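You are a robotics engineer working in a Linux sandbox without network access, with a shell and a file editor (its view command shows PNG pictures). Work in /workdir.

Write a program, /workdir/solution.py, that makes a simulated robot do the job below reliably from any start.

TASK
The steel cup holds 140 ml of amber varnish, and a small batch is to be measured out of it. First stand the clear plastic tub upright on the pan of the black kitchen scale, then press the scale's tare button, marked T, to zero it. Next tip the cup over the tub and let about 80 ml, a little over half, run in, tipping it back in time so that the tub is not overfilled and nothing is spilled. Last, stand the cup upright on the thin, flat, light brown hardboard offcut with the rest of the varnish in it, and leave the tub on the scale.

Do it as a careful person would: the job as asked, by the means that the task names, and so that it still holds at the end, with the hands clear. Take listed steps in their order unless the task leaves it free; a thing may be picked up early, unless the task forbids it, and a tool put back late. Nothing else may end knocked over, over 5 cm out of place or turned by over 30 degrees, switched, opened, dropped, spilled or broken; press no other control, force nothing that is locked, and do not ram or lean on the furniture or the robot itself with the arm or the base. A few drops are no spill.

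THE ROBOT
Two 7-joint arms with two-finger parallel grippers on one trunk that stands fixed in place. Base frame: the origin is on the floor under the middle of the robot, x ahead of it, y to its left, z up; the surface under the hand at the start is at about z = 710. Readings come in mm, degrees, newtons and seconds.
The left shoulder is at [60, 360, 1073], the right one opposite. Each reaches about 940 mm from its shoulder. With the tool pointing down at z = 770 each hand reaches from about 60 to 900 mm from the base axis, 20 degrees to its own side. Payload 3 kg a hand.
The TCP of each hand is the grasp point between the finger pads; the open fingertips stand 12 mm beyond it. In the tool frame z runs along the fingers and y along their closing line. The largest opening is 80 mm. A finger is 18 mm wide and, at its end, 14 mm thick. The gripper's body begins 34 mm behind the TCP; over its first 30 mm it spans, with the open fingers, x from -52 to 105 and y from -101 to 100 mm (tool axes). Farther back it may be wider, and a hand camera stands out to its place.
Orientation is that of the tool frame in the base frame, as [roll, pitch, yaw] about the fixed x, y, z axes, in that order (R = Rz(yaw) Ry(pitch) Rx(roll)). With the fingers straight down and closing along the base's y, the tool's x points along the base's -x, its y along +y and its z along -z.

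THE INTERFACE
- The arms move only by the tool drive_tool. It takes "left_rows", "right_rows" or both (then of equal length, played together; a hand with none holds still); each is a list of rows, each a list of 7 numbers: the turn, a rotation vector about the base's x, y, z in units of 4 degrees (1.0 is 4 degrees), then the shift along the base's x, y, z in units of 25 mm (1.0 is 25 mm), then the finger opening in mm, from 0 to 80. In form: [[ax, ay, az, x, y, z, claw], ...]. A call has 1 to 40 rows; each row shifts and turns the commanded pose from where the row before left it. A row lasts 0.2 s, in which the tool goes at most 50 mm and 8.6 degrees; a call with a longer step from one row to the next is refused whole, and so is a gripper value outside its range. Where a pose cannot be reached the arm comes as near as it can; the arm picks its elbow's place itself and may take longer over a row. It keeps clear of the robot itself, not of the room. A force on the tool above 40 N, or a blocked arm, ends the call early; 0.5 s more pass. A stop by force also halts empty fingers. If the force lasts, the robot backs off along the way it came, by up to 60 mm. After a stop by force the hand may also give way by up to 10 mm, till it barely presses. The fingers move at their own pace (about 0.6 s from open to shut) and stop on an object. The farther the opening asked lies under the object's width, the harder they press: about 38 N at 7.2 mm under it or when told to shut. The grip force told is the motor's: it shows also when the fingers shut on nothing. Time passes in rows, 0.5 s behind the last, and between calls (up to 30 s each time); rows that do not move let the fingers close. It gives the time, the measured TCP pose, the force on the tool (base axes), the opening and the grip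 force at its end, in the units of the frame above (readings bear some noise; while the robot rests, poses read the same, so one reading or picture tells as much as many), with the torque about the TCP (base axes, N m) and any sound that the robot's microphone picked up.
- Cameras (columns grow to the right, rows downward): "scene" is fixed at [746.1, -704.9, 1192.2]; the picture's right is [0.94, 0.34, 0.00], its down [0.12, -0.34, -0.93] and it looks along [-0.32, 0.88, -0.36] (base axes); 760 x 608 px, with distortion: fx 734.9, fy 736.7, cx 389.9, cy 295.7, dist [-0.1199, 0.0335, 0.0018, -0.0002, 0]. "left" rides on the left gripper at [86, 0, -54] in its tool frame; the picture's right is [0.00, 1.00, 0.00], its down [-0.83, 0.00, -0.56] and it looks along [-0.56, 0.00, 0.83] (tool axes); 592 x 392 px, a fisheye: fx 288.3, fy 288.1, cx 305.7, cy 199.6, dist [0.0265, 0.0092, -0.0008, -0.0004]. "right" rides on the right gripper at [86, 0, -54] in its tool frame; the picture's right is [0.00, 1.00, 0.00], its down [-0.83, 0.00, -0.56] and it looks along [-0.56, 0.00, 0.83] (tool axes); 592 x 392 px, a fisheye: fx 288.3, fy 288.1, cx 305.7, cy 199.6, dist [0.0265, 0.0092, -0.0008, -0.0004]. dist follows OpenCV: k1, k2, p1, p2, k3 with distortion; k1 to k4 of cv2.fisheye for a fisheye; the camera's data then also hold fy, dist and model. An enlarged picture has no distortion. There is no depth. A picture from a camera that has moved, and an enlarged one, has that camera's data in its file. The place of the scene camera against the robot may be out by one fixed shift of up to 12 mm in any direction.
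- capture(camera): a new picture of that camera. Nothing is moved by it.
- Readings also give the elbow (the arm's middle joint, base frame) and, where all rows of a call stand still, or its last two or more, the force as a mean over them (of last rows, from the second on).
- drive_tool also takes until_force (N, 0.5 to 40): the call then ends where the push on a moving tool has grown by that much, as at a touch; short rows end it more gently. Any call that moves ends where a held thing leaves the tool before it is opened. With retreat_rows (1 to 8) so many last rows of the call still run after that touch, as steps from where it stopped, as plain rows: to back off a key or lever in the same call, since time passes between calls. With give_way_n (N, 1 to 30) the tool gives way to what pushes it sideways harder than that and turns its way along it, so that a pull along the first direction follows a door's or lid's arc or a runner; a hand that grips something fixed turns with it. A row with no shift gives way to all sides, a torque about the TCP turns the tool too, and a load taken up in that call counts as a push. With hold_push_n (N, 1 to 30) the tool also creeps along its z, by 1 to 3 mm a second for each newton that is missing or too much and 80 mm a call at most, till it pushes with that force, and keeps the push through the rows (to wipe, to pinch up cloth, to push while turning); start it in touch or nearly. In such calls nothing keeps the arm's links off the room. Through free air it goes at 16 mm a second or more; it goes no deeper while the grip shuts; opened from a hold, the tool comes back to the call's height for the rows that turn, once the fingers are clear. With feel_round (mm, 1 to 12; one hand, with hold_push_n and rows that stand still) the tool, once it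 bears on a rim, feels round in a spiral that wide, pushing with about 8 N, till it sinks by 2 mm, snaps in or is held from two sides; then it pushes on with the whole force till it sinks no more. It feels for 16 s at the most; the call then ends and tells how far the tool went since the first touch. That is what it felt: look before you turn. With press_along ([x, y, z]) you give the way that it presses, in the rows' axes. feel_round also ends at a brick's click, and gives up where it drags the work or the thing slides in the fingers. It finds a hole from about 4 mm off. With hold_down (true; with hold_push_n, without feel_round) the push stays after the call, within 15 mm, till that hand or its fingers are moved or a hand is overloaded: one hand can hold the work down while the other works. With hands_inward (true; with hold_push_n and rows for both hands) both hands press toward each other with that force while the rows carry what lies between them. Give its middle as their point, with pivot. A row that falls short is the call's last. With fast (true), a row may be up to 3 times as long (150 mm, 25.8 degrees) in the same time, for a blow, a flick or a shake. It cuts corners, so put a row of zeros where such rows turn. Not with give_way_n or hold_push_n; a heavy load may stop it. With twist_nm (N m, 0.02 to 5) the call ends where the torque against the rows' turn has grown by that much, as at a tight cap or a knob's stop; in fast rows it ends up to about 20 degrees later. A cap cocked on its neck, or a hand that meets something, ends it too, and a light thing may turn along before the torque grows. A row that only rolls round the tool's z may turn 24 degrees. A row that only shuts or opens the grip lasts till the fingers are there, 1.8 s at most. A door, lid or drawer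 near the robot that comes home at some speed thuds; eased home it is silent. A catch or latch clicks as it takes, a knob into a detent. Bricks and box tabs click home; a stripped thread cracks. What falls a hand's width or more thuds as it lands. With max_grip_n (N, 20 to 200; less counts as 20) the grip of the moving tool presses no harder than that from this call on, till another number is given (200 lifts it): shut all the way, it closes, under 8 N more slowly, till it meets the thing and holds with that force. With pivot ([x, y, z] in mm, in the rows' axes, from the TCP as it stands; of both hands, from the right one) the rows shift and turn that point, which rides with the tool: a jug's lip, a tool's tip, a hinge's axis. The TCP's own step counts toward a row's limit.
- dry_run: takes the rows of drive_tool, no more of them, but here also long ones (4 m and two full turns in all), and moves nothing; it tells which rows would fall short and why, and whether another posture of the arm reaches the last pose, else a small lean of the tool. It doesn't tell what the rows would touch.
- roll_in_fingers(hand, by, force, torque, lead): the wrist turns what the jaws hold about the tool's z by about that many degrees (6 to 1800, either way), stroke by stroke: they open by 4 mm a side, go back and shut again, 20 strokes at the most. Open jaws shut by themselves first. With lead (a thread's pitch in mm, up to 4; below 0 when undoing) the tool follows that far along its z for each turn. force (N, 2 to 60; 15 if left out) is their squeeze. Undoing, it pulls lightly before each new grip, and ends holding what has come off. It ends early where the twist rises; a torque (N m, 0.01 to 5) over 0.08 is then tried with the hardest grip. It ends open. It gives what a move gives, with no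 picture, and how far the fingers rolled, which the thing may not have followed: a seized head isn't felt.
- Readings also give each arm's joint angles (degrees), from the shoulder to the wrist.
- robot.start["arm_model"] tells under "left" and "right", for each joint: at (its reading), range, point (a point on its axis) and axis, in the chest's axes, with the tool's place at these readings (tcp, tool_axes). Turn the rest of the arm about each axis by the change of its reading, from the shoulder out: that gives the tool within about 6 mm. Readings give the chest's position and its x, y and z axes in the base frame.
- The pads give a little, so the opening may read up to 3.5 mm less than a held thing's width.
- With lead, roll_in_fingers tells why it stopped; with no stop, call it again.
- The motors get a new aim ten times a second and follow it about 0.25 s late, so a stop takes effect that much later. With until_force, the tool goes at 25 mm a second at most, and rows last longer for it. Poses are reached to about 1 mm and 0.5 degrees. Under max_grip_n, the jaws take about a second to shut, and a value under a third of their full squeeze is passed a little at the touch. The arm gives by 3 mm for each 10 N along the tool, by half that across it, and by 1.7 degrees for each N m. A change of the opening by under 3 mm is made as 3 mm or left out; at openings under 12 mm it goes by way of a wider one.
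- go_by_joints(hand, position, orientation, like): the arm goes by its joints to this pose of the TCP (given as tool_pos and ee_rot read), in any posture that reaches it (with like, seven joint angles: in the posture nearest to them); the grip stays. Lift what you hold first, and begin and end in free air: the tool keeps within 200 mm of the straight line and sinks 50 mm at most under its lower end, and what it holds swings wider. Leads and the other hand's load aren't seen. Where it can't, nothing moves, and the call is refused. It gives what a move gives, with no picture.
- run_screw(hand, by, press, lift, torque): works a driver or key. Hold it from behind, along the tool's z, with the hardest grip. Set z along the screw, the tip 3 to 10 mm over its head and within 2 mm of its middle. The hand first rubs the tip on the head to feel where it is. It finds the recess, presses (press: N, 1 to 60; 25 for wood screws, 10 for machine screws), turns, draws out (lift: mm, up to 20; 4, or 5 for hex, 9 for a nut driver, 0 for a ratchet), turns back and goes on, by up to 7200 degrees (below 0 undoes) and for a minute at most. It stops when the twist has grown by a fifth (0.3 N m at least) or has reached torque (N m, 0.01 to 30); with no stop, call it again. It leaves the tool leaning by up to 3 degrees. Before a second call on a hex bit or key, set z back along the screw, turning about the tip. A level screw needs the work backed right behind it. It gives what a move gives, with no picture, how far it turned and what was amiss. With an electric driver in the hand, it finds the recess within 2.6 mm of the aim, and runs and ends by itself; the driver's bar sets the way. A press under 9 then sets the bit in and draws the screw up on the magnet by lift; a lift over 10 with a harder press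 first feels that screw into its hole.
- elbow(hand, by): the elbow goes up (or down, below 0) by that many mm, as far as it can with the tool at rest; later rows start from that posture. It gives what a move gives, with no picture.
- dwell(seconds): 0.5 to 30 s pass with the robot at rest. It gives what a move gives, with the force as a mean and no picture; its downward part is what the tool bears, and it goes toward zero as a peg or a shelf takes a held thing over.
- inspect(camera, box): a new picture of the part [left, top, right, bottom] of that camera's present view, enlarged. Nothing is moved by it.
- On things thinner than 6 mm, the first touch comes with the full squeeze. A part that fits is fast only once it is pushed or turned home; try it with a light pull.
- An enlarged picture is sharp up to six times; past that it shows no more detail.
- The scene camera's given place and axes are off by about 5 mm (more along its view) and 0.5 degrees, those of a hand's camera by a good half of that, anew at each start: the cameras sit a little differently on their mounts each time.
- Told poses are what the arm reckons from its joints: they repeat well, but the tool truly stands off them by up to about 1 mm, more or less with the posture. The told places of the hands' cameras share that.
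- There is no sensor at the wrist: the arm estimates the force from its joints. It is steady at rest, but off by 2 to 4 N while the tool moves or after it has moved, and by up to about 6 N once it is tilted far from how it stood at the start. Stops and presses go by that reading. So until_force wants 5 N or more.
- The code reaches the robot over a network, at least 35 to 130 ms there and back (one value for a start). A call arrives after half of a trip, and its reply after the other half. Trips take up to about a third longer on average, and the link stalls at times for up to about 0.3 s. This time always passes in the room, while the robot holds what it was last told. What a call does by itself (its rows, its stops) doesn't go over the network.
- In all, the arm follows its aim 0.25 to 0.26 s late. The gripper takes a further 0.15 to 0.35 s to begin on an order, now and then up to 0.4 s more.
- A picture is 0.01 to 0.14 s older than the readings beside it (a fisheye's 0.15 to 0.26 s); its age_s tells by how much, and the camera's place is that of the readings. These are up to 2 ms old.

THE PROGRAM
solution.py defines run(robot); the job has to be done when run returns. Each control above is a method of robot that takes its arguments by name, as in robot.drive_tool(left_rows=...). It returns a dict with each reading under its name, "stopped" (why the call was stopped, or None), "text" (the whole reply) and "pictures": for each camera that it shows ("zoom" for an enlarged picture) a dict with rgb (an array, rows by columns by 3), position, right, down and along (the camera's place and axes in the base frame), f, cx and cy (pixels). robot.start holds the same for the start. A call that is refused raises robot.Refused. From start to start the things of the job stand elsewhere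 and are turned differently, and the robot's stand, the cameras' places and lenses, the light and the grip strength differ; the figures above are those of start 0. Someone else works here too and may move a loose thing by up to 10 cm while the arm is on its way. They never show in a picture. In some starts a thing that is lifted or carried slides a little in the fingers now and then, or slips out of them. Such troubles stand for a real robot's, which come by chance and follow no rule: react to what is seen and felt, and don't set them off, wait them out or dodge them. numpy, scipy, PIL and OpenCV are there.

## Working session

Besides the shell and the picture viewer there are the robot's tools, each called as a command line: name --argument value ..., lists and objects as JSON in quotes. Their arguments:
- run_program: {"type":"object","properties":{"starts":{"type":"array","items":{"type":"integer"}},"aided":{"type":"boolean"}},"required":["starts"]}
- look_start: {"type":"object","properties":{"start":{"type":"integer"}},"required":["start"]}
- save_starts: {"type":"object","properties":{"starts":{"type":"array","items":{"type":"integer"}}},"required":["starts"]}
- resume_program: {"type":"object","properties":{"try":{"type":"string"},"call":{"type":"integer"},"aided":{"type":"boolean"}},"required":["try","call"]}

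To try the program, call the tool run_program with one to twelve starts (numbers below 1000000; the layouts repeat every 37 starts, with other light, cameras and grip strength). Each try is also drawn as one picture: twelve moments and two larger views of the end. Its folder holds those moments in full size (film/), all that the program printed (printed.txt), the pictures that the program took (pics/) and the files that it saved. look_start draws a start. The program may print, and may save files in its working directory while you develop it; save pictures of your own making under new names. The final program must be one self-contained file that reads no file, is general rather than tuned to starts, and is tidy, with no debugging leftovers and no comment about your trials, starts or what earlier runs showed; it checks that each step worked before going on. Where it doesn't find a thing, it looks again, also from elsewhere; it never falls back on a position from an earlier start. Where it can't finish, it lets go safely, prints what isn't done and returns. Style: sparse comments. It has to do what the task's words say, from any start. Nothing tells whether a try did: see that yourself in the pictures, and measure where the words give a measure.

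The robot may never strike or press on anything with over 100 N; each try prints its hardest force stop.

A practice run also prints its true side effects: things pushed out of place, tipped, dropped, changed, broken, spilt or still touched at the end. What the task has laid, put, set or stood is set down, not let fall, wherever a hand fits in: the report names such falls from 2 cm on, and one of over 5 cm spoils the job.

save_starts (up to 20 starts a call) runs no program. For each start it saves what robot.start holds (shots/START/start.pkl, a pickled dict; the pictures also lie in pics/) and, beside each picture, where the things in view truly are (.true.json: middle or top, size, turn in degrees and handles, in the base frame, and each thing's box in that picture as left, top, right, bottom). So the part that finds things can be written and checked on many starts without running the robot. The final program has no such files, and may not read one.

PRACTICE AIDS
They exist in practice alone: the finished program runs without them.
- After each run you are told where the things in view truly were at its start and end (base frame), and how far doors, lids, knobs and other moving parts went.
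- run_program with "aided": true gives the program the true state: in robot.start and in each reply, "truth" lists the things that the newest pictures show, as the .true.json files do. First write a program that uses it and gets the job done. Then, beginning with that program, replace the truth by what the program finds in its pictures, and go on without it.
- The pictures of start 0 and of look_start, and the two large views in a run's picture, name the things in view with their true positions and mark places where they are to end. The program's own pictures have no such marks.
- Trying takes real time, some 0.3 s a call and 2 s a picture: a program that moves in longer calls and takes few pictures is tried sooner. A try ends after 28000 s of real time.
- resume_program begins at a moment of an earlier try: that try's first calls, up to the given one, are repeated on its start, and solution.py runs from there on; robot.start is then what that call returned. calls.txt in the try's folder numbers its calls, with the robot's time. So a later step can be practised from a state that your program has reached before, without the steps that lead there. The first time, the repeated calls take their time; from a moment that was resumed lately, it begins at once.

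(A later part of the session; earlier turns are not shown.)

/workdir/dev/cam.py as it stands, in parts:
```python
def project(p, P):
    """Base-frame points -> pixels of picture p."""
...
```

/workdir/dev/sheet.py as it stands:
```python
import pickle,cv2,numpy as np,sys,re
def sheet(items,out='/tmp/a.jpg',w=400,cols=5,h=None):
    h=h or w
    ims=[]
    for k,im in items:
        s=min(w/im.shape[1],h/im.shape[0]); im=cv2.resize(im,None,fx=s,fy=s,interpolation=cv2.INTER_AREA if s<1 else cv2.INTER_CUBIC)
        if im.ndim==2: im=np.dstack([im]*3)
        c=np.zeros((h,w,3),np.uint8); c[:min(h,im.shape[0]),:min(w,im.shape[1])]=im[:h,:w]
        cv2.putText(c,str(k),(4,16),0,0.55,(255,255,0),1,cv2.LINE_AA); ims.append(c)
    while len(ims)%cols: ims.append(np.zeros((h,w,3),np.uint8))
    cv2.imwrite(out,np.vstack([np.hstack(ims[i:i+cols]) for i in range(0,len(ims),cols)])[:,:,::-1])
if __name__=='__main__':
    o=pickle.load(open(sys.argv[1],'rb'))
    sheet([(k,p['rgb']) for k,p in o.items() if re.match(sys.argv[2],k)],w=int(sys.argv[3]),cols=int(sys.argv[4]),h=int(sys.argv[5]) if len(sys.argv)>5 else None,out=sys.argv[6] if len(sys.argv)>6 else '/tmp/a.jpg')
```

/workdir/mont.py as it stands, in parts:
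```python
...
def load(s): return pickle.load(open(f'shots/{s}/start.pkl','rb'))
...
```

run_program --starts '[0,1,3,6,9,11,12,15,22,23,29,30]' --aided true

```text
start 0: the program ran to its end; ended at 19 s after 19 calls; force stops 0; side effects: none; picture: runs/006_start0/film.png
truly, at the start (base frame, mm): clear plastic tub middle [478.0, -98.0, 732.0], turned 102.0 degrees; kitchen scale pan top [718.0, 70.0, 728.0], turned -90.0 degrees; kitchen scale tare button middle [614.0, 15.0, 729.0], slid to -0.0 (shut 0.0, open 2.0); steel varnish cup middle [593.0, -76.0, 742.0], turned 2.0 degrees; hardboard offcut middle [322.0, 162.0, 712.0], turned -140.0 degrees; vice jaw middle [532.0, 350.0, 780.0], slid to 0.0 (shut 0.0, open 80.0); cotton rag middle [573.0, -433.0, 715.0], its own corners [[658.0, -333.0, 711.0], [481.0, -339.0, 714.0], [482.0, -531.0, 713.0], [665.0, -529.0, 712.0]], 87% lying open; vice screw bar middle [532.0, 425.0, 756.0], turned to 0.0 degrees (shut 0.0, open 200.0); reel of solder middle [685.0, -65.0, 725.0], turned -180.0 degrees; soldering station switch middle [743.0, -312.0, 744.0], turned to -22.0 degrees (shut -22.0, open 22.0); soldering iron middle [727.0, -155.0, 752.0], turned 180.0 degrees; soldering iron rest middle [740.0, -155.0, 737.0], turned 180.0 degrees; kitchen scale middle [700.0, 70.0, 719.0], turned -90.0 degrees; soldering station middle [820.0, -280.0, 752.0], turned 180.0 degrees; red test prod middle [655.0, -510.0, 718.0], turned 180.0 degrees; paint brush middle [780.0, 310.0, 718.0], turned -177.0 degrees
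truly, at the end (base frame, mm): clear plastic tub middle [478.0, -98.0, 732.0], turned 102.0 degrees; kitchen scale pan top [718.0, 70.0, 728.0], turned -90.0 degrees; kitchen scale tare button middle [614.0, 15.0, 729.0], slid to -0.0 (shut 0.0, open 2.0); steel varnish cup middle [593.0, -76.0, 742.0], turned 2.0 degrees; hardboard offcut middle [322.0, 162.0, 712.0], turned -140.0 degrees; vice jaw middle [532.0, 350.0, 780.0], slid to 0.0 (shut 0.0, open 80.0); vice screw bar middle [532.0, 425.0, 756.0], turned to 0.0 degrees (shut 0.0, open 200.0); cotton rag middle [573.0, -433.0, 715.0], its own corners [[658.0, -333.0, 711.0], [481.0, -339.0, 714.0], [482.0, -531.0, 713.0], [665.0, -529.0, 712.0]], 87% lying open; kitchen scale middle [700.0, 70.0, 719.0], turned -90.0 degrees; red test prod middle [655.0, -510.0, 718.0], turned 180.0 degrees; reel of solder middle [685.0, -65.0, 725.0], turned -180.0 degrees; soldering station switch middle [743.0, -312.0, 744.0], turned to -22.0 degrees (shut -22.0, open 22.0); paint brush middle [780.0, 310.0, 718.0], turned -177.0 degrees
truly, parts that move: kitchen scale tare button slides from 0 (shut) to 2 (open) mm: -0 at the start, -0 to -0 on the way, -0 at the end; vice jaw slides from 0 (shut) to 80 (open) mm: 0 at the start, 0 to 0 on the way, 0 at the end; vice screw bar turns from 0 (shut) to 200 (open) degrees: 0 at the start, 0 to 0 on the way, 0 at the end; soldering station switch turns from -22 (shut) to 22 (open) degrees: -22 at the start, -22 to -22 on the way, -22 at the end; lab oven heat dial turns from 0 (shut) to 270 (open) degrees: -0 at the start, -0 to -0 on the way, -0 at the end

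start 1: the program ran to its end; ended at 21 s after 19 calls; force stops 0; side effects: none; picture: runs/006_start1/film.png
truly, at the start (base frame, mm): clear plastic tub middle [530.0, -260.0, 732.0], turned -134.0 degrees; kitchen scale pan top [768.0, 70.0, 728.0], turned -90.0 degrees; kitchen scale tare button middle [664.0, 15.0, 729.0], slid to -0.0 (shut 0.0, open 2.0); steel varnish cup middle [492.0, -35.0, 742.0], turned 149.0 degrees; hardboard offcut middle [310.0, 105.0, 712.0], turned 87.0 degrees; vice jaw middle [582.0, 350.0, 780.0], slid to 0.0 (shut 0.0, open 80.0); kitchen scale middle [750.0, 70.0, 719.0], turned -90.0 degrees; cotton rag middle [623.0, -433.0, 715.0], its own corners [[708.0, -333.0, 711.0], [531.0, -339.0, 714.0], [532.0, -531.0, 713.0], [715.0, -529.0, 712.0]], 87% lying open; lid middle [950.0, 60.0, 829.0], turned -90.0 degrees; reel of solder middle [735.0, -65.0, 725.0], turned -180.0 degrees; soldering station switch middle [793.0, -312.0, 744.0], turned to -22.0 degrees (shut -22.0, open 22.0); vice screw bar middle [582.0, 425.0, 756.0], turned to 0.0 degrees (shut 0.0, open 200.0); paint brush middle [830.0, 310.0, 718.0], turned -177.0 degrees
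truly, at the end (base frame, mm): clear plastic tub middle [530.0, -260.0, 732.0], turned -134.0 degrees; kitchen scale pan top [768.0, 70.0, 728.0], turned -90.0 degrees; kitchen scale tare button middle [664.0, 15.0, 729.0], slid to -0.0 (shut 0.0, open 2.0); steel varnish cup middle [492.0, -35.0, 742.0], turned 149.0 degrees; hardboard offcut middle [310.0, 105.0, 712.0], turned 87.0 degrees; vice jaw middle [582.0, 350.0, 780.0], slid to 0.0 (shut 0.0, open 80.0); cotton rag middle [623.0, -433.0, 715.0], its own corners [[708.0, -333.0, 711.0], [531.0, -339.0, 714.0], [532.0, -531.0, 713.0], [715.0, -529.0, 712.0]], 87% lying open; vice screw bar middle [582.0, 425.0, 756.0], turned to 0.0 degrees (shut 0.0, open 200.0); kitchen scale middle [750.0, 70.0, 719.0], turned -90.0 degrees; reel of solder middle [735.0, -65.0, 725.0], turned -180.0 degrees; red test prod middle [705.0, -510.0, 718.0], turned 180.0 degrees
truly, parts that move: kitchen scale tare button slides from 0 (shut) to 2 (open) mm: -0 at the start, -0 to -0 on the way, -0 at the end; vice jaw slides from 0 (shut) to 80 (open) mm: 0 at the start, 0 to 0 on the way, 0 at the end; soldering station switch turns from -22 (shut) to 22 (open) degrees: -22 at the start, -22 to -22 on the way, -22 at the end; vice screw bar turns from 0 (shut) to 200 (open) degrees: 0 at the start, 0 to 0 on the way, 0 at the end; lab oven heat dial turns from 0 (shut) to 270 (open) degrees: -0 at the start, -0 to -0 on the way, -0 at the end

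start 3: the program ran to its end; ended at 18 s after 19 calls; force stops 0; side effects: none; picture: runs/006_start3/film.png
truly, at the start (base frame, mm): clear plastic tub middle [574.0, -195.0, 732.0], turned -29.0 degrees; kitchen scale pan top [718.0, 120.0, 728.0], turned -90.0 degrees; kitchen scale tare button middle [614.0, 65.0, 729.0], slid to -0.0 (shut 0.0, open 2.0); steel varnish cup middle [459.0, 32.0, 742.0], turned 90.0 degrees; hardboard offcut middle [306.0, 173.0, 712.0], turned -5.0 degrees; vice jaw middle [532.0, 400.0, 780.0], slid to 0.0 (shut 0.0, open 80.0); soldering station switch middle [743.0, -262.0, 744.0], turned to -22.0 degrees (shut -22.0, open 22.0); cotton rag middle [573.0, -383.0, 715.0], its own corners [[658.0, -283.0, 711.0], [481.0, -289.0, 714.0], [482.0, -481.0, 713.0], [664.0, -479.0, 712.0]], 87% lying open; red test prod middle [655.0, -460.0, 718.0], turned 180.0 degrees; soldering station middle [820.0, -230.0, 752.0], turned 180.0 degrees; vice screw bar middle [532.0, 475.0, 756.0], turned to 0.0 degrees (shut 0.0, open 200.0); soldering iron middle [727.0, -105.0, 752.0], turned 180.0 degrees; soldering iron rest middle [740.0, -105.0, 737.0], turned 180.0 degrees; kitchen scale middle [700.0, 120.0, 719.0], turned -90.0 degrees; paint brush middle [780.0, 360.0, 718.0], turned -177.0 degrees; reel of solder middle [685.0, -15.0, 725.0], turned 180.0 degrees
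truly, at the end (base frame, mm): clear plastic tub middle [574.0, -195.0, 732.0], turned -29.0 degrees; kitchen scale pan top [718.0, 120.0, 728.0], turned -90.0 degrees; kitchen scale tare button middle [614.0, 65.0, 729.0], slid to -0.0 (shut 0.0, open 2.0); steel varnish cup middle [459.0, 32.0, 742.0], turned 90.0 degrees; hardboard offcut middle [306.0, 173.0, 712.0], turned -5.0 degrees; vice jaw middle [532.0, 400.0, 780.0], slid to 0.0 (shut 0.0, open 80.0); cotton rag middle [573.0, -383.0, 715.0], its own corners [[658.0, -283.0, 711.0], [481.0, -289.0, 714.0], [482.0, -481.0, 713.0], [664.0, -479.0, 712.0]], 87% lying open; vice screw bar middle [532.0, 475.0, 756.0], turned to 0.0 degrees (shut 0.0, open 200.0); kitchen scale middle [700.0, 120.0, 719.0], turned -90.0 degrees; red test prod middle [655.0, -460.0, 718.0], turned 180.0 degrees; reel of solder middle [685.0, -15.0, 725.0], turned 180.0 degrees; soldering station switch middle [743.0, -262.0, 744.0], turned to -22.0 degrees (shut -22.0, open 22.0)
truly, parts that move: kitchen scale tare button slides from 0 (shut) to 2 (open) mm: -0 at the start, -0 to -0 on the way, -0 at the end; vice jaw slides from 0 (shut) to 80 (open) mm: 0 at the start, 0 to 0 on the way, 0 at the end; soldering station switch turns from -22 (shut) to 22 (open) degrees: -22 at the start, -22 to -22 on the way, -22 at the end; vice screw bar turns from 0 (shut) to 200 (open) degrees: 0 at the start, 0 to 0 on the way, 0 at the end

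start 6: the program ran to its end; ended at 21 s after 19 calls; force stops 0; side effects: none; picture: runs/006_start6/film.png
truly, at the start (base frame, mm): clear plastic tub middle [464.0, -296.0, 732.0], turned -154.0 degrees; kitchen scale pan top [718.0, 20.0, 728.0], turned -90.0 degrees; kitchen scale tare button middle [614.0, -35.0, 729.0], slid to -0.0 (shut 0.0, open 2.0); steel varnish cup middle [465.0, -113.0, 742.0], turned -83.0 degrees; hardboard offcut middle [330.0, 43.0, 712.0], turned 77.0 degrees; vice jaw middle [532.0, 300.0, 780.0], slid to 0.0 (shut 0.0, open 80.0); cotton rag middle [573.0, -483.0, 715.0], its own corners [[658.0, -383.0, 711.0], [481.0, -389.0, 714.0], [482.0, -581.0, 713.0], [665.0, -579.0, 712.0]], 87% lying open; kitchen scale middle [700.0, 20.0, 719.0], turned -90.0 degrees; soldering station switch middle [743.0, -362.0, 744.0], turned to -22.0 degrees (shut -22.0, open 22.0); vice screw bar middle [532.0, 375.0, 756.0], turned to 0.0 degrees (shut 0.0, open 200.0); reel of solder middle [685.0, -115.0, 725.0], turned -180.0 degrees; red test prod middle [655.0, -560.0, 718.0], turned 180.0 degrees; soldering iron middle [727.0, -205.0, 752.0], turned 180.0 degrees
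truly, at the end (base frame, mm): clear plastic tub middle [464.0, -296.0, 732.0], turned -154.0 degrees; kitchen scale pan top [718.0, 20.0, 728.0], turned -90.0 degrees; kitchen scale tare button middle [614.0, -35.0, 729.0], slid to -0.0 (shut 0.0, open 2.0); steel varnish cup middle [465.0, -113.0, 742.0], turned -83.0 degrees; hardboard offcut middle [330.0, 43.0, 712.0], turned 77.0 degrees; vice jaw middle [532.0, 300.0, 780.0], slid to 0.0 (shut 0.0, open 80.0); cotton rag middle [573.0, -483.0, 715.0], its own corners [[658.0, -383.0, 711.0], [481.0, -389.0, 714.0], [482.0, -581.0, 713.0], [665.0, -579.0, 712.0]], 87% lying open; kitchen scale middle [700.0, 20.0, 719.0], turned -90.0 degrees; vice screw bar middle [532.0, 375.0, 756.0], turned to 0.0 degrees (shut 0.0, open 200.0); reel of solder middle [685.0, -115.0, 725.0], turned -180.0 degrees; soldering station switch middle [743.0, -362.0, 744.0], turned to -22.0 degrees (shut -22.0, open 22.0); red test prod middle [655.0, -560.0, 718.0], turned 180.0 degrees
truly, parts that move: kitchen scale tare button slides from 0 (shut) to 2 (open) mm: -0 at the start, -0 to -0 on the way, -0 at the end; vice jaw slides from 0 (shut) to 80 (open) mm: 0 at the start, 0 to 0 on the way, 0 at the end; soldering station switch turns from -22 (shut) to 22 (open) degrees: -22 at the start, -22 to -22 on the way, -22 at the end; vice screw bar turns from 0 (shut) to 200 (open) degrees: 0 at the start, 0 to 0 on the way, 0 at the end; lab oven heat dial turns from 0 (shut) to 270 (open) degrees: -0 at the start, -0 to -0 on the way, -0 at the end

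start 9: the program ran to its end; ended at 18 s after 19 calls; force stops 0; side effects: none; picture: runs/006_start9/film.png
truly, at the start (base frame, mm): clear plastic tub middle [500.0, -200.0, 732.0], turned -18.0 degrees; kitchen scale pan top [768.0, 70.0, 728.0], turned -90.0 degrees; kitchen scale tare button middle [664.0, 15.0, 729.0], slid to -0.0 (shut 0.0, open 2.0); steel varnish cup middle [583.0, -11.0, 742.0], turned 0.0 degrees; hardboard offcut middle [379.0, 293.0, 712.0], turned 171.0 degrees; vice jaw middle [582.0, 350.0, 780.0], slid to 0.0 (shut 0.0, open 80.0); soldering station switch middle [793.0, -312.0, 744.0], turned to -22.0 degrees (shut -22.0, open 22.0); soldering iron middle [777.0, -155.0, 752.0], turned 180.0 degrees; vice screw bar middle [582.0, 425.0, 756.0], turned to 0.0 degrees (shut 0.0, open 200.0); soldering iron rest middle [790.0, -155.0, 737.0], turned 180.0 degrees; reel of solder middle [735.0, -65.0, 725.0], turned 180.0 degrees; soldering station middle [870.0, -280.0, 752.0], turned 180.0 degrees; cotton rag middle [623.0, -433.0, 715.0], its own corners [[708.0, -333.0, 711.0], [531.0, -339.0, 714.0], [532.0, -531.0, 713.0], [714.0, -530.0, 712.0]], 87% lying open; kitchen scale middle [750.0, 70.0, 719.0], turned -90.0 degrees; red test prod middle [705.0, -510.0, 718.0], turned 180.0 degrees; paint brush middle [830.0, 310.0, 718.0], turned -177.0 degrees
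truly, at the end (base frame, mm): clear plastic tub middle [500.0, -200.0, 732.0], turned -18.0 degrees; kitchen scale pan top [768.0, 70.0, 728.0], turned -90.0 degrees; kitchen scale tare button middle [664.0, 15.0, 729.0], slid to -0.0 (shut 0.0, open 2.0); steel varnish cup middle [583.0, -11.0, 742.0], turned 0.0 degrees; hardboard offcut middle [379.0, 293.0, 712.0], turned 171.0 degrees; vice jaw middle [582.0, 350.0, 780.0], slid to 0.0 (shut 0.0, open 80.0); vice screw bar middle [582.0, 425.0, 756.0], turned to 0.0 degrees (shut 0.0, open 200.0); cotton rag middle [623.0, -433.0, 715.0], its own corners [[708.0, -333.0, 711.0], [531.0, -339.0, 714.0], [532.0, -531.0, 713.0], [714.0, -530.0, 712.0]], 87% lying open; paint brush middle [830.0, 310.0, 718.0], turned -177.0 degrees; kitchen scale middle [750.0, 70.0, 719.0], turned -90.0 degrees; red test prod middle [705.0, -510.0, 718.0], turned 180.0 degrees
truly, parts that move: kitchen scale tare button slides from 0 (shut) to 2 (open) mm: -0 at the start, -0 to -0 on the way, -0 at the end; vice jaw slides from 0 (shut) to 80 (open) mm: 0 at the start, 0 to 0 on the way, 0 at the end; soldering station switch turns from -22 (shut) to 22 (open) degrees: -22 at the start, -22 to -22 on the way, -22 at the end; vice screw bar turns from 0 (shut) to 200 (open) degrees: 0 at the start, 0 to 0 on the way, 0 at the end; lab oven heat dial turns from 0 (shut) to 270 (open) degrees: -0 at the start, -0 to -0 on the way, -0 at the end

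start 11: the program ran to its end; ended at 21 s after 19 calls; force stops 0; side effects: none; picture: runs/006_start11/film.png
truly, at the start (base frame, mm): clear plastic tub middle [453.0, -46.0, 732.0], turned -89.0 degrees; kitchen scale pan top [718.0, 120.0, 728.0], turned -90.0 degrees; kitchen scale tare button middle [614.0, 65.0, 729.0], slid to -0.0 (shut 0.0, open 2.0); steel varnish cup middle [545.0, -158.0, 742.0], turned -146.0 degrees; hardboard offcut middle [360.0, 285.0, 712.0], turned 40.0 degrees; vice jaw middle [532.0, 400.0, 780.0], slid to 0.0 (shut 0.0, open 80.0); soldering station switch middle [743.0, -262.0, 744.0], turned to -22.0 degrees (shut -22.0, open 22.0); soldering iron middle [727.0, -105.0, 752.0], turned 180.0 degrees; soldering station middle [820.0, -230.0, 752.0], turned 180.0 degrees; soldering iron rest middle [740.0, -105.0, 737.0], turned 180.0 degrees; vice screw bar middle [532.0, 475.0, 756.0], turned to 0.0 degrees (shut 0.0, open 200.0); cotton rag middle [573.0, -383.0, 715.0], its own corners [[658.0, -283.0, 711.0], [481.0, -289.0, 714.0], [482.0, -481.0, 713.0], [664.0, -479.0, 712.0]], 87% lying open; reel of solder middle [685.0, -15.0, 725.0], turned 180.0 degrees; red test prod middle [655.0, -460.0, 718.0], turned 180.0 degrees; kitchen scale middle [700.0, 120.0, 719.0], turned -90.0 degrees; soldering station plug middle [1038.0, -230.0, 910.0], turned -90.0 degrees
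truly, at the end (base frame, mm): clear plastic tub middle [453.0, -46.0, 732.0], turned -89.0 degrees; kitchen scale pan top [718.0, 120.0, 728.0], turned -90.0 degrees; kitchen scale tare button middle [614.0, 65.0, 729.0], slid to -0.0 (shut 0.0, open 2.0); steel varnish cup middle [545.0, -158.0, 742.0], turned -146.0 degrees; hardboard offcut middle [360.0, 285.0, 712.0], turned 40.0 degrees; vice jaw middle [532.0, 400.0, 780.0], slid to 0.0 (shut 0.0, open 80.0); vice screw bar middle [532.0, 475.0, 756.0], turned to 0.0 degrees (shut 0.0, open 200.0); cotton rag middle [573.0, -383.0, 715.0], its own corners [[658.0, -283.0, 711.0], [481.0, -289.0, 714.0], [482.0, -481.0, 713.0], [664.0, -479.0, 712.0]], 87% lying open; kitchen scale middle [700.0, 120.0, 719.0], turned -90.0 degrees; paint brush middle [780.0, 360.0, 718.0], turned -177.0 degrees; red test prod middle [655.0, -460.0, 718.0], turned 180.0 degrees; soldering station switch middle [743.0, -262.0, 744.0], turned to -22.0 degrees (shut -22.0, open 22.0); reel of solder middle [685.0, -15.0, 725.0], turned 180.0 degrees
truly, parts that move: kitchen scale tare button slides from 0 (shut) to 2 (open) mm: -0 at the start, -0 to -0 on the way, -0 at the end; vice jaw slides from 0 (shut) to 80 (open) mm: 0 at the start, 0 to 0 on the way, 0 at the end; soldering station switch turns from -22 (shut) to 22 (open) degrees: -22 at the start, -22 to -22 on the way, -22 at the end; vice screw bar turns from 0 (shut) to 200 (open) degrees: 0 at the start, 0 to 0 on the way, 0 at the end

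start 12: the program ran to its end; ended at 19 s after 19 calls; force stops 0; side effects: none; picture: runs/006_start12/film.png
truly, at the start (base frame, mm): clear plastic tub middle [556.0, -43.0, 732.0], turned -51.0 degrees; kitchen scale pan top [768.0, 120.0, 728.0], turned -90.0 degrees; kitchen scale tare button middle [664.0, 65.0, 729.0], slid to -0.0 (shut 0.0, open 2.0); steel varnish cup middle [550.0, 77.0, 742.0], turned 176.0 degrees; hardboard offcut middle [336.0, -20.0, 712.0], turned -121.0 degrees; vice jaw middle [582.0, 400.0, 780.0], slid to 0.0 (shut 0.0, open 80.0); vice screw bar middle [582.0, 475.0, 756.0], turned to 0.0 degrees (shut 0.0, open 200.0); kitchen scale middle [750.0, 120.0, 719.0], turned -90.0 degrees; cotton rag middle [623.0, -383.0, 715.0], its own corners [[708.0, -283.0, 711.0], [531.0, -289.0, 714.0], [532.0, -481.0, 713.0], [715.0, -479.0, 712.0]], 87% lying open; reel of solder middle [735.0, -15.0, 725.0], turned -180.0 degrees; soldering iron middle [777.0, -105.0, 752.0], turned 180.0 degrees; soldering station switch middle [793.0, -262.0, 744.0], turned to -22.0 degrees (shut -22.0, open 22.0); soldering iron rest middle [790.0, -105.0, 737.0], turned 180.0 degrees
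truly, at the end (base frame, mm): clear plastic tub middle [556.0, -43.0, 732.0], turned -51.0 degrees; kitchen scale pan top [768.0, 120.0, 728.0], turned -90.0 degrees; kitchen scale tare button middle [664.0, 65.0, 729.0], slid to -0.0 (shut 0.0, open 2.0); steel varnish cup middle [550.0, 77.0, 742.0], turned 176.0 degrees; hardboard offcut middle [336.0, -20.0, 712.0], turned -121.0 degrees; cotton rag middle [623.0, -383.0, 715.0], its own corners [[708.0, -283.0, 711.0], [531.0, -289.0, 714.0], [532.0, -481.0, 713.0], [715.0, -479.0, 712.0]], 87% lying open; reel of solder middle [735.0, -15.0, 725.0], turned -180.0 degrees; kitchen scale middle [750.0, 120.0, 719.0], turned -90.0 degrees; red test prod middle [705.0, -460.0, 718.0], turned 180.0 degrees; soldering iron rest middle [790.0, -105.0, 737.0], turned 180.0 degrees; soldering iron middle [777.0, -105.0, 752.0], turned 180.0 degrees
truly, parts that move: kitchen scale tare button slides from 0 (shut) to 2 (open) mm: -0 at the start, -0 to -0 on the way, -0 at the end; vice jaw slides from 0 (shut) to 80 (open) mm: 0 at the start, 0 to 0 on the way, 0 at the end; vice screw bar turns from 0 (shut) to 200 (open) degrees: 0 at the start, 0 to 0 on the way, 0 at the end; soldering station switch turns from -22 (shut) to 22 (open) degrees: -22 at the start, -22 to -22 on the way, -22 at the end

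start 15: the program ran to its end; ended at 19 s after 19 calls; force stops 0; side effects: none; picture: runs/006_start15/film.png
truly, at the start (base frame, mm): clear plastic tub middle [449.0, -217.0, 732.0], turned 8.0 degrees; kitchen scale pan top [718.0, 70.0, 728.0], turned -90.0 degrees; kitchen scale tare button middle [614.0, 15.0, 729.0], slid to -0.0 (shut 0.0, open 2.0); steel varnish cup middle [459.0, -53.0, 742.0], turned -150.0 degrees; hardboard offcut middle [261.0, 41.0, 712.0], turned 29.0 degrees; vice jaw middle [532.0, 350.0, 780.0], slid to 0.0 (shut 0.0, open 80.0); cotton rag middle [573.0, -433.0, 715.0], its own corners [[658.0, -333.0, 711.0], [481.0, -339.0, 714.0], [482.0, -531.0, 713.0], [664.0, -529.0, 712.0]], 87% lying open; vice screw bar middle [532.0, 425.0, 756.0], turned to 0.0 degrees (shut 0.0, open 200.0); soldering station switch middle [743.0, -312.0, 744.0], turned to -22.0 degrees (shut -22.0, open 22.0); kitchen scale middle [700.0, 70.0, 719.0], turned -90.0 degrees; paint brush middle [780.0, 310.0, 718.0], turned -177.0 degrees; red test prod middle [655.0, -510.0, 718.0], turned 180.0 degrees; soldering iron middle [727.0, -155.0, 752.0], turned 180.0 degrees; lid middle [900.0, 60.0, 829.0], turned -90.0 degrees; soldering station middle [820.0, -280.0, 752.0], turned 180.0 degrees; soldering iron rest middle [740.0, -155.0, 737.0], turned 180.0 degrees
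truly, at the end (base frame, mm): clear plastic tub middle [449.0, -217.0, 732.0], turned 8.0 degrees; kitchen scale pan top [718.0, 70.0, 728.0], turned -90.0 degrees; kitchen scale tare button middle [614.0, 15.0, 729.0], slid to -0.0 (shut 0.0, open 2.0); steel varnish cup middle [459.0, -53.0, 742.0], turned -150.0 degrees; hardboard offcut middle [261.0, 41.0, 712.0], turned 29.0 degrees; cotton rag middle [573.0, -433.0, 715.0], its own corners [[658.0, -333.0, 711.0], [481.0, -339.0, 714.0], [482.0, -531.0, 713.0], [664.0, -529.0, 712.0]], 87% lying open; vice jaw middle [532.0, 350.0, 780.0], slid to 0.0 (shut 0.0, open 80.0); red test prod middle [655.0, -510.0, 718.0], turned 180.0 degrees; kitchen scale middle [700.0, 70.0, 719.0], turned -90.0 degrees; reel of solder middle [685.0, -65.0, 725.0], turned 180.0 degrees; soldering station switch middle [743.0, -312.0, 744.0], turned to -22.0 degrees (shut -22.0, open 22.0); vice screw bar middle [532.0, 425.0, 756.0], turned to 0.0 degrees (shut 0.0, open 200.0)
truly, parts that move: kitchen scale tare button slides from 0 (shut) to 2 (open) mm: -0 at the start, -0 to -0 on the way, -0 at the end; vice jaw slides from 0 (shut) to 80 (open) mm: 0 at the start, 0 to 0 on the way, 0 at the end; vice screw bar turns from 0 (shut) to 200 (open) degrees: 0 at the start, 0 to 0 on the way, 0 at the end; soldering station switch turns from -22 (shut) to 22 (open) degrees: -22 at the start, -22 to -22 on the way, -22 at the end; lab oven heat dial turns from 0 (shut) to 270 (open) degrees: -0 at the start, -0 to -0 on the way, -0 at the end

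start 22: the program ran to its end; ended at 19 s after 19 calls; force stops 0; side effects: none; picture: runs/006_start22/film.png
truly, at the start (base frame, mm): clear plastic tub middle [524.0, -217.0, 732.0], turned -19.0 degrees; kitchen scale pan top [718.0, 70.0, 728.0], turned -90.0 degrees; kitchen scale tare button middle [614.0, 15.0, 729.0], slid to -0.0 (shut 0.0, open 2.0); steel varnish cup middle [474.0, -26.0, 742.0], turned -122.0 degrees; hardboard offcut middle [261.0, -39.0, 712.0], turned 18.0 degrees; vice jaw middle [532.0, 350.0, 780.0], slid to 0.0 (shut 0.0, open 80.0); cotton rag middle [573.0, -433.0, 715.0], its own corners [[658.0, -333.0, 711.0], [481.0, -339.0, 714.0], [482.0, -531.0, 713.0], [664.0, -529.0, 712.0]], 87% lying open; soldering station switch middle [743.0, -312.0, 744.0], turned to -22.0 degrees (shut -22.0, open 22.0); red test prod middle [655.0, -510.0, 718.0], turned 180.0 degrees; paint brush middle [780.0, 310.0, 718.0], turned -177.0 degrees; vice screw bar middle [532.0, 425.0, 756.0], turned to 0.0 degrees (shut 0.0, open 200.0); kitchen scale middle [700.0, 70.0, 719.0], turned -90.0 degrees; lid middle [900.0, 60.0, 829.0], turned -90.0 degrees; soldering station middle [820.0, -280.0, 752.0], turned 180.0 degrees; soldering iron middle [727.0, -155.0, 752.0], turned 180.0 degrees; soldering iron rest middle [740.0, -155.0, 737.0], turned 180.0 degrees
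truly, at the end (base frame, mm): clear plastic tub middle [524.0, -217.0, 732.0], turned -19.0 degrees; kitchen scale pan top [718.0, 70.0, 728.0], turned -90.0 degrees; kitchen scale tare button middle [614.0, 15.0, 729.0], slid to -0.0 (shut 0.0, open 2.0); steel varnish cup middle [474.0, -26.0, 742.0], turned -122.0 degrees; hardboard offcut middle [261.0, -39.0, 712.0], turned 18.0 degrees; cotton rag middle [573.0, -433.0, 715.0], its own corners [[658.0, -333.0, 711.0], [481.0, -339.0, 714.0], [482.0, -531.0, 713.0], [664.0, -529.0, 712.0]], 87% lying open; reel of solder middle [685.0, -65.0, 725.0], turned 180.0 degrees; red test prod middle [655.0, -510.0, 718.0], turned 180.0 degrees; kitchen scale middle [700.0, 70.0, 719.0], turned -90.0 degrees; soldering station switch middle [743.0, -312.0, 744.0], turned to -22.0 degrees (shut -22.0, open 22.0); vice jaw middle [532.0, 350.0, 780.0], slid to 0.0 (shut 0.0, open 80.0)
truly, parts that move: kitchen scale tare button slides from 0 (shut) to 2 (open) mm: -0 at the start, -0 to -0 on the way, -0 at the end; vice jaw slides from 0 (shut) to 80 (open) mm: 0 at the start, 0 to 0 on the way, 0 at the end; soldering station switch turns from -22 (shut) to 22 (open) degrees: -22 at the start, -22 to -22 on the way, -22 at the end; vice screw bar turns from 0 (shut) to 200 (open) degrees: 0 at the start, 0 to 0 on the way, 0 at the end; lab oven heat dial turns from 0 (shut) to 270 (open) degrees: -0 at the start, -0 to -0 on the way, -0 at the end

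start 23: the program ran to its end; ended at 20 s after 19 calls; force stops 0; side effects: none; picture: runs/006_start23/film.png
truly, at the start (base frame, mm): clear plastic tub middle [506.0, -290.0, 732.0], turned 62.0 degrees; kitchen scale pan top [768.0, 20.0, 728.0], turned -90.0 degrees; kitchen scale tare button middle [664.0, -35.0, 729.0], slid to -0.0 (shut 0.0, open 2.0); steel varnish cup middle [582.0, -158.0, 742.0], turned -168.0 degrees; hardboard offcut middle [375.0, 63.0, 712.0], turned -136.0 degrees; vice jaw middle [582.0, 300.0, 780.0], slid to 0.0 (shut 0.0, open 80.0); vice screw bar middle [582.0, 375.0, 756.0], turned to 0.0 degrees (shut 0.0, open 200.0); kitchen scale middle [750.0, 20.0, 719.0], turned -90.0 degrees; paint brush middle [830.0, 260.0, 718.0], turned -177.0 degrees; cotton rag middle [623.0, -483.0, 715.0], its own corners [[708.0, -383.0, 711.0], [531.0, -389.0, 714.0], [532.0, -581.0, 713.0], [714.0, -580.0, 712.0]], 87% lying open; lid middle [950.0, 10.0, 829.0], turned -90.0 degrees; soldering station switch middle [793.0, -362.0, 744.0], turned to -22.0 degrees (shut -22.0, open 22.0); reel of solder middle [735.0, -115.0, 725.0], turned 180.0 degrees; soldering iron middle [777.0, -205.0, 752.0], turned 180.0 degrees; oil can middle [1000.0, 170.0, 803.0], turned -120.0 degrees; soldering iron rest middle [790.0, -205.0, 737.0], turned 180.0 degrees
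truly, at the end (base frame, mm): clear plastic tub middle [506.0, -290.0, 732.0], turned 62.0 degrees; kitchen scale pan top [768.0, 20.0, 728.0], turned -90.0 degrees; kitchen scale tare button middle [664.0, -35.0, 729.0], slid to -0.0 (shut 0.0, open 2.0); steel varnish cup middle [582.0, -158.0, 742.0], turned -168.0 degrees; hardboard offcut middle [375.0, 63.0, 712.0], turned -136.0 degrees; vice jaw middle [582.0, 300.0, 780.0], slid to 0.0 (shut 0.0, open 80.0); vice screw bar middle [582.0, 375.0, 756.0], turned to 0.0 degrees (shut 0.0, open 200.0); kitchen scale middle [750.0, 20.0, 719.0], turned -90.0 degrees; cotton rag middle [623.0, -483.0, 715.0], its own corners [[708.0, -383.0, 711.0], [531.0, -389.0, 714.0], [532.0, -581.0, 713.0], [714.0, -580.0, 712.0]], 87% lying open; reel of solder middle [735.0, -115.0, 725.0], turned 180.0 degrees
truly, parts that move: kitchen scale tare button slides from 0 (shut) to 2 (open) mm: -0 at the start, -0 to -0 on the way, -0 at the end; vice jaw slides from 0 (shut) to 80 (open) mm: 0 at the start, 0 to 0 on the way, 0 at the end; vice screw bar turns from 0 (shut) to 200 (open) degrees: 0 at the start, 0 to 0 on the way, 0 at the end; soldering station switch turns from -22 (shut) to 22 (open) degrees: -22 at the start, -22 to -22 on the way, -22 at the end; lab oven heat dial turns from 0 (shut) to 270 (open) degrees: -0 at the start, -0 to -0 on the way, -0 at the end

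start 29: the program ran to its end; ended at 19 s after 19 calls; force stops 0; side effects: none; picture: runs/006_start29/film.png
truly, at the start (base frame, mm): clear plastic tub middle [545.0, -226.0, 732.0], turned 164.0 degrees; kitchen scale pan top [718.0, 20.0, 728.0], turned -90.0 degrees; kitchen scale tare button middle [614.0, -35.0, 729.0], slid to -0.0 (shut 0.0, open 2.0); steel varnish cup middle [506.0, -40.0, 742.0], turned -81.0 degrees; hardboard offcut middle [239.0, 230.0, 712.0], turned 178.0 degrees; vice jaw middle [532.0, 300.0, 780.0], slid to 0.0 (shut 0.0, open 80.0); vice screw bar middle [532.0, 375.0, 756.0], turned to 0.0 degrees (shut 0.0, open 200.0); paint brush middle [780.0, 260.0, 718.0], turned -177.0 degrees; soldering station switch middle [743.0, -362.0, 744.0], turned to -22.0 degrees (shut -22.0, open 22.0); soldering iron middle [727.0, -205.0, 752.0], turned 180.0 degrees; soldering station middle [820.0, -330.0, 752.0], turned 180.0 degrees; soldering iron rest middle [740.0, -205.0, 737.0], turned 180.0 degrees; reel of solder middle [685.0, -115.0, 725.0], turned 180.0 degrees; kitchen scale middle [700.0, 20.0, 719.0], turned -90.0 degrees; cotton rag middle [573.0, -483.0, 715.0], its own corners [[658.0, -383.0, 711.0], [481.0, -389.0, 714.0], [482.0, -581.0, 713.0], [664.0, -579.0, 712.0]], 87% lying open; lid middle [900.0, 10.0, 829.0], turned -90.0 degrees
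truly, at the end (base frame, mm): clear plastic tub middle [545.0, -226.0, 732.0], turned 164.0 degrees; kitchen scale pan top [718.0, 20.0, 728.0], turned -90.0 degrees; kitchen scale tare button middle [614.0, -35.0, 729.0], slid to -0.0 (shut 0.0, open 2.0); steel varnish cup middle [506.0, -40.0, 742.0], turned -81.0 degrees; hardboard offcut middle [239.0, 230.0, 712.0], turned 178.0 degrees; vice jaw middle [532.0, 300.0, 780.0], slid to 0.0 (shut 0.0, open 80.0); vice screw bar middle [532.0, 375.0, 756.0], turned to 0.0 degrees (shut 0.0, open 200.0); cotton rag middle [573.0, -483.0, 715.0], its own corners [[658.0, -383.0, 711.0], [481.0, -389.0, 714.0], [482.0, -581.0, 713.0], [664.0, -579.0, 712.0]], 87% lying open; soldering station switch middle [743.0, -362.0, 744.0], turned to -22.0 degrees (shut -22.0, open 22.0); red test prod middle [655.0, -560.0, 718.0], turned 180.0 degrees
truly, parts that move: kitchen scale tare button slides from 0 (shut) to 2 (open) mm: -0 at the start, -0 to -0 on the way, -0 at the end; vice jaw slides from 0 (shut) to 80 (open) mm: 0 at the start, 0 to 0 on the way, 0 at the end; vice screw bar turns from 0 (shut) to 200 (open) degrees: 0 at the start, 0 to 0 on the way, 0 at the end; soldering station switch turns from -22 (shut) to 22 (open) degrees: -22 at the start, -22 to -22 on the way, -22 at the end; lab oven heat dial turns from 0 (shut) to 270 (open) degrees: -0 at the start, -0 to -0 on the way, -0 at the end

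start 30: the program ran to its end; ended at 22 s after 19 calls; force stops 0; side effects: none; picture: runs/006_start30/film.png
truly, at the start (base frame, mm): clear plastic tub middle [614.0, -268.0, 732.0], turned 90.0 degrees; kitchen scale pan top [718.0, 70.0, 728.0], turned -90.0 degrees; kitchen scale tare button middle [614.0, 15.0, 729.0], slid to -0.0 (shut 0.0, open 2.0); steel varnish cup middle [536.0, -89.0, 742.0], turned -134.0 degrees; hardboard offcut middle [328.0, 46.0, 712.0], turned -95.0 degrees; vice jaw middle [532.0, 350.0, 780.0], slid to 0.0 (shut 0.0, open 80.0); kitchen scale middle [700.0, 70.0, 719.0], turned -90.0 degrees; vice screw bar middle [532.0, 425.0, 756.0], turned to 0.0 degrees (shut 0.0, open 200.0); paint brush middle [780.0, 310.0, 718.0], turned -177.0 degrees; lid middle [900.0, 60.0, 829.0], turned -90.0 degrees; cotton rag middle [573.0, -433.0, 715.0], its own corners [[658.0, -333.0, 711.0], [481.0, -339.0, 714.0], [482.0, -531.0, 713.0], [665.0, -529.0, 712.0]], 87% lying open; soldering station switch middle [743.0, -312.0, 744.0], turned to -22.0 degrees (shut -22.0, open 22.0); reel of solder middle [685.0, -65.0, 725.0], turned -180.0 degrees; red test prod middle [655.0, -510.0, 718.0], turned 180.0 degrees; tin of insulating varnish middle [900.0, 60.0, 768.0], turned -90.0 degrees; oil can middle [950.0, 220.0, 803.0], turned -120.0 degrees
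truly, at the end (base frame, mm): clear plastic tub middle [614.0, -268.0, 732.0], turned 90.0 degrees; kitchen scale pan top [718.0, 70.0, 728.0], turned -90.0 degrees; kitchen scale tare button middle [614.0, 15.0, 729.0], slid to -0.0 (shut 0.0, open 2.0); steel varnish cup middle [536.0, -89.0, 742.0], turned -134.0 degrees; hardboard offcut middle [328.0, 46.0, 712.0], turned -95.0 degrees; cotton rag middle [573.0, -433.0, 715.0], its own corners [[658.0, -333.0, 711.0], [481.0, -339.0, 714.0], [482.0, -531.0, 713.0], [665.0, -529.0, 712.0]], 87% lying open; vice jaw middle [532.0, 350.0, 780.0], slid to 0.0 (shut 0.0, open 80.0); kitchen scale middle [700.0, 70.0, 719.0], turned -90.0 degrees; reel of solder middle [685.0, -65.0, 725.0], turned -180.0 degrees; red test prod middle [655.0, -510.0, 718.0], turned 180.0 degrees; vice screw bar middle [532.0, 425.0, 756.0], turned to 0.0 degrees (shut 0.0, open 200.0); soldering station switch middle [743.0, -312.0, 744.0], turned to -22.0 degrees (shut -22.0, open 22.0)
truly, parts that move: kitchen scale tare button slides from 0 (shut) to 2 (open) mm: -0 at the start, -0 to -0 on the way, -0 at the end; vice jaw slides from 0 (shut) to 80 (open) mm: 0 at the start, 0 to 0 on the way, 0 at the end; vice screw bar turns from 0 (shut) to 200 (open) degrees: 0 at the start, 0 to 0 on the way, 0 at the end; soldering station switch turns from -22 (shut) to 22 (open) degrees: -22 at the start, -22 to -22 on the way, -22 at the end; lab oven heat dial turns from 0 (shut) to 270 (open) degrees: -0 at the start, -0 to -0 on the way, -0 at the end
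```

```bash
cd /workdir; python3 - <<'E'
import sys; sys.path.insert(0,'dev')
from sheet import *
it=[]
for s in [1,11,23]:
    o=pickle.load(open(f'runs/006_start{s}/out.pkl','rb'))
    for k in ['sl','sr','scale','tub','cup','off','obslz','obsrz']: it.append((f'{s} {k}',o[k]['rgb']))
sheet(it,w=520,h=345,cols=4)
E
```

```text
(no output)
```

View /tmp/a.jpg

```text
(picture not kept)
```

```bash
cd /workdir; cat > dev/top.py <<'E'
def grid(centre, z, half, step, yaw=0.0):
    """Points of a level plane: rows run along its x, columns along its y."""
    hx, hy = np.broadcast_to(half, 2)
    a, b = np.meshgrid(np.arange(-hx, hx + 1e-6, step), np.arange(-hy, hy + 1e-6, step), indexing='ij')
    c, s = np.cos(np.radians(yaw)), np.sin(np.radians(yaw))
    return np.stack([centre[0] + c * a - s * b, centre[1] + s * a + c * b, np.full_like(a, z)], -1)

def sample(p, points, image=None):
    uv = project(p, points).astype(np.float32)
    return cv2.remap(p['rgb'] if image is None else image, uv[..., 0], uv[..., 1], cv2.INTER_LINEAR)
E
cat > dev/lib.py <<'E'
import sys,glob,json; sys.path.insert(0,'/workdir/dev')
from sheet import *
for f in ['base','cam','top','kin']: exec(open(f'/workdir/dev/{f}.py').read())
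np.set_printoptions(precision=2,suppress=True,linewidth=200)
S12=[0,1,3,6,9,11,12,15,22,23,29,30]
def load(s):
    o=pickle.load(open(f'/workdir/runs/006_start{s}/out.pkl','rb')); T={}
    for p in o.values(): T.update({t['name']:t for t in p['truth']})
    return o,T
E
python3 - <<'E'
exec(open('dev/lib.py').read())
it=[];acc=[];sc=[]
for s in S12:
    o,T=load(s); t=T['hardboard offcut']
    im=sample(o['off'],grid(t['centre'],713,110,0.5,t['yaw'])); acc.append(im)
    it.append((s,sample(o['off'],grid(t['centre'],713,130,0.5,0))))
    b=T['kitchen scale tare button']['centre']
    sc.append(sample(o['scale'],grid((b[0]+86,b[1]+55),728,120,0.25)))
sheet(it,w=300,cols=6,out='/tmp/b.jpg')
m=np.mean(acc,0); m=np.clip((m-m.min())/(m.max()-m.min())*255,0,255).astype(np.uint8); m=cv2.resize(m,None,fx=2,fy=2)
s=np.mean(sc,0).astype(np.uint8)
cv2.imwrite('/tmp/a.jpg',np.hstack([m,s[:882]])[:,:,::-1])
for im in sc:
    g=im[:200,:,1].astype(float); mk=g>0.7*np.percentile(g[70:180,350:600],80); mk[:45]=0;mk[:,:310]=0;mk[:,680:]=0
    n,l,st_,c=cv2.connectedComponentsWithStats(mk.astype(np.uint8)); k=1+np.argmax(st_[1:,4]); x,y,w,h,_=st_[k]; print('lcd centre',(y+h/2-.5)*.25-120+86,(x+w/2-.5)*.25-120+55,'size',h*.25,w*.25)
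E
```

```text
lcd centre 0.875 55.5 size 25.0 61.25
lcd centre -3.375 56.875 size 24.5 60.5
lcd centre 4.75 57.5 size 22.25 60.25
lcd centre 0.25 54.125 size 24.75 60.5
lcd centre 3.25 52.75 size 24.75 61.25
lcd centre -0.75 53.875 size 24.25 61.0
lcd centre -1.375 56.5 size 25.0 61.75
lcd centre -0.125 53.25 size 24.5 60.25
lcd centre 2.375 54.875 size 24.5 61.5
lcd centre 1.0 52.125 size 24.75 60.5
lcd centre -0.625 54.625 size 24.0 58.5
lcd centre 0.25 57.0 size 24.25 59.75
```

View /tmp/a.jpg

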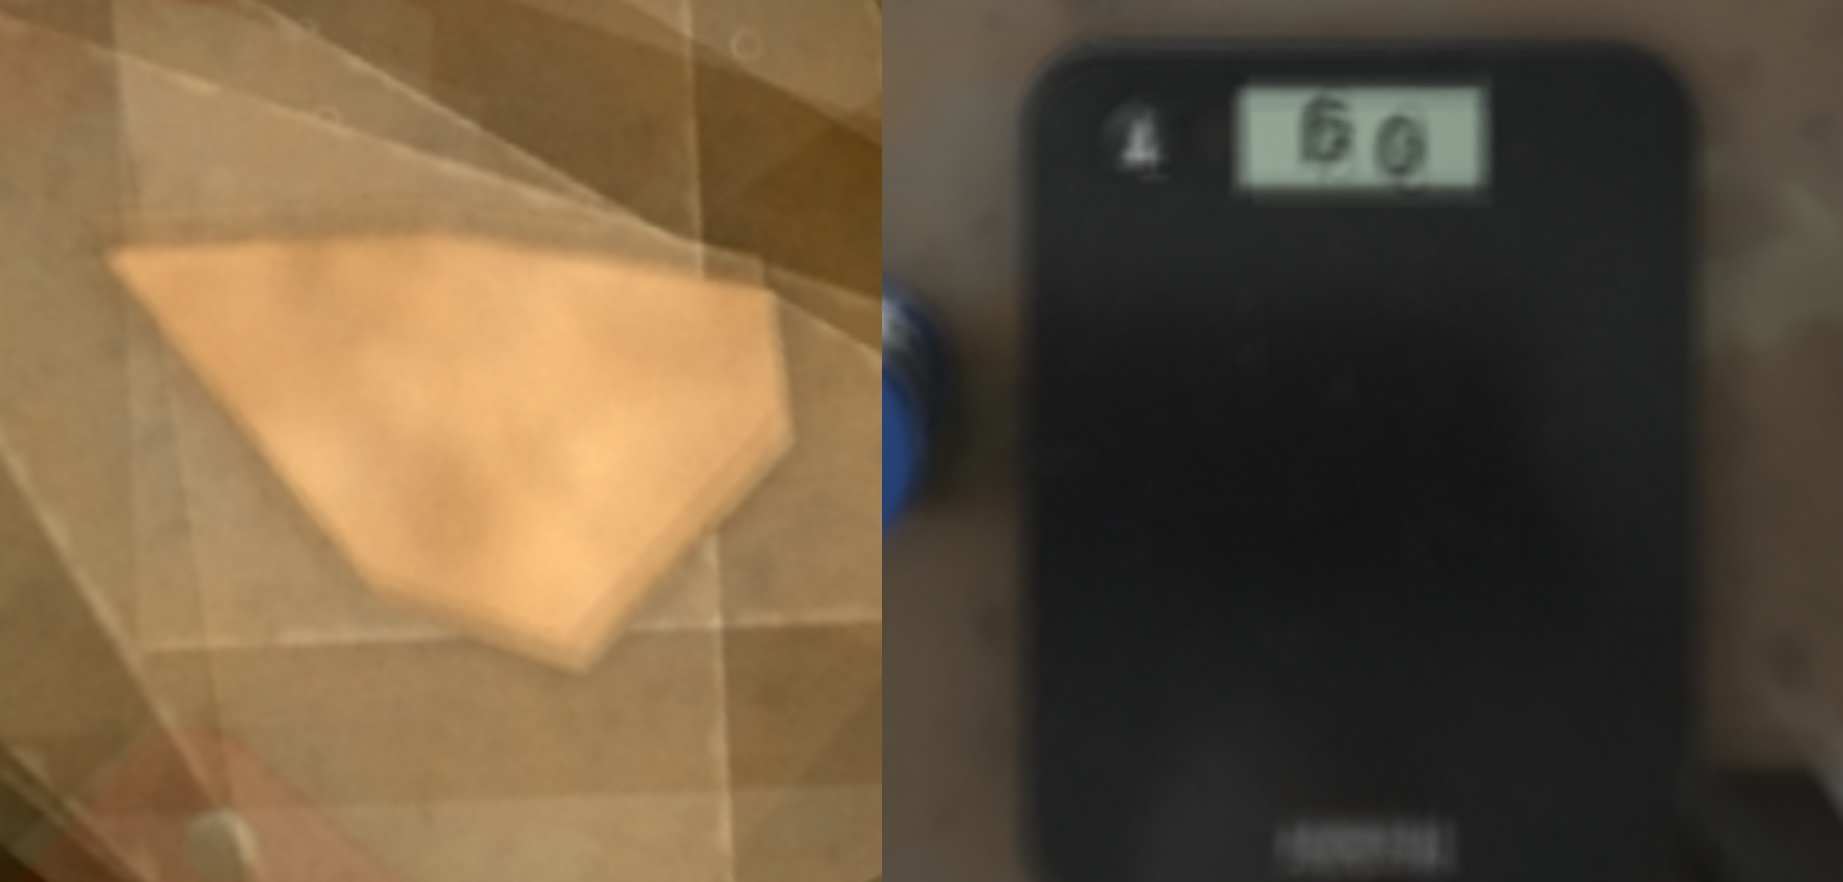

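View /tmp/b.jpg

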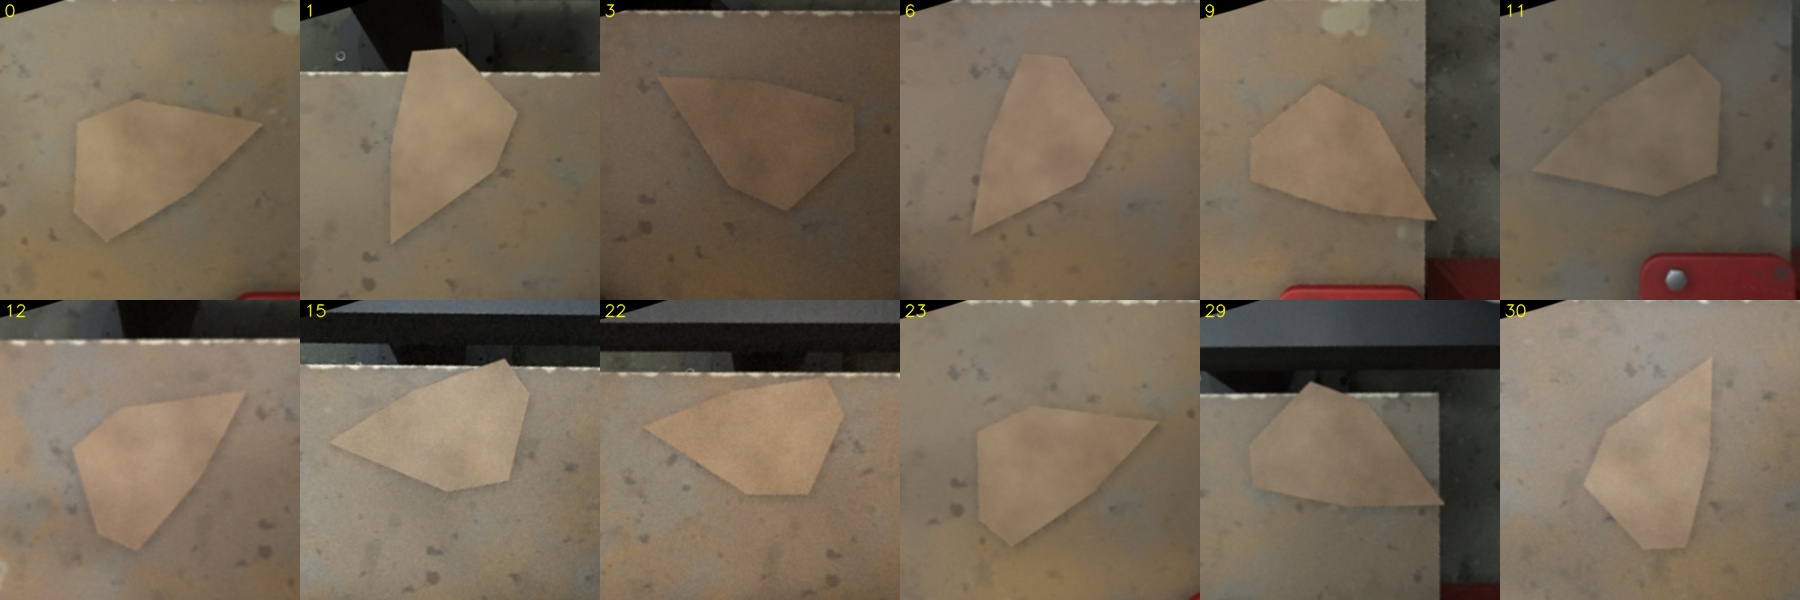

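```bash
cd /workdir; python3 - <<'E'
exec(open('dev/lib.py').read())
o,T=load(11)
a=o['sl']['rgb'][260:392,70:230]; b=o['off']['rgb'][260:392,380:540]
o2,T=load(1); c=o2['scale']['rgb'][260:392,70:230]
im=np.hstack([cv2.resize(x,None,fx=5,fy=5,interpolation=cv2.INTER_CUBIC) for x in (a,b)])
im=(255*(im/255.)**0.7).astype(np.uint8)
cv2.imwrite('/tmp/a.jpg',im[:,:,::-1])
E
```

```text
(no output)
```

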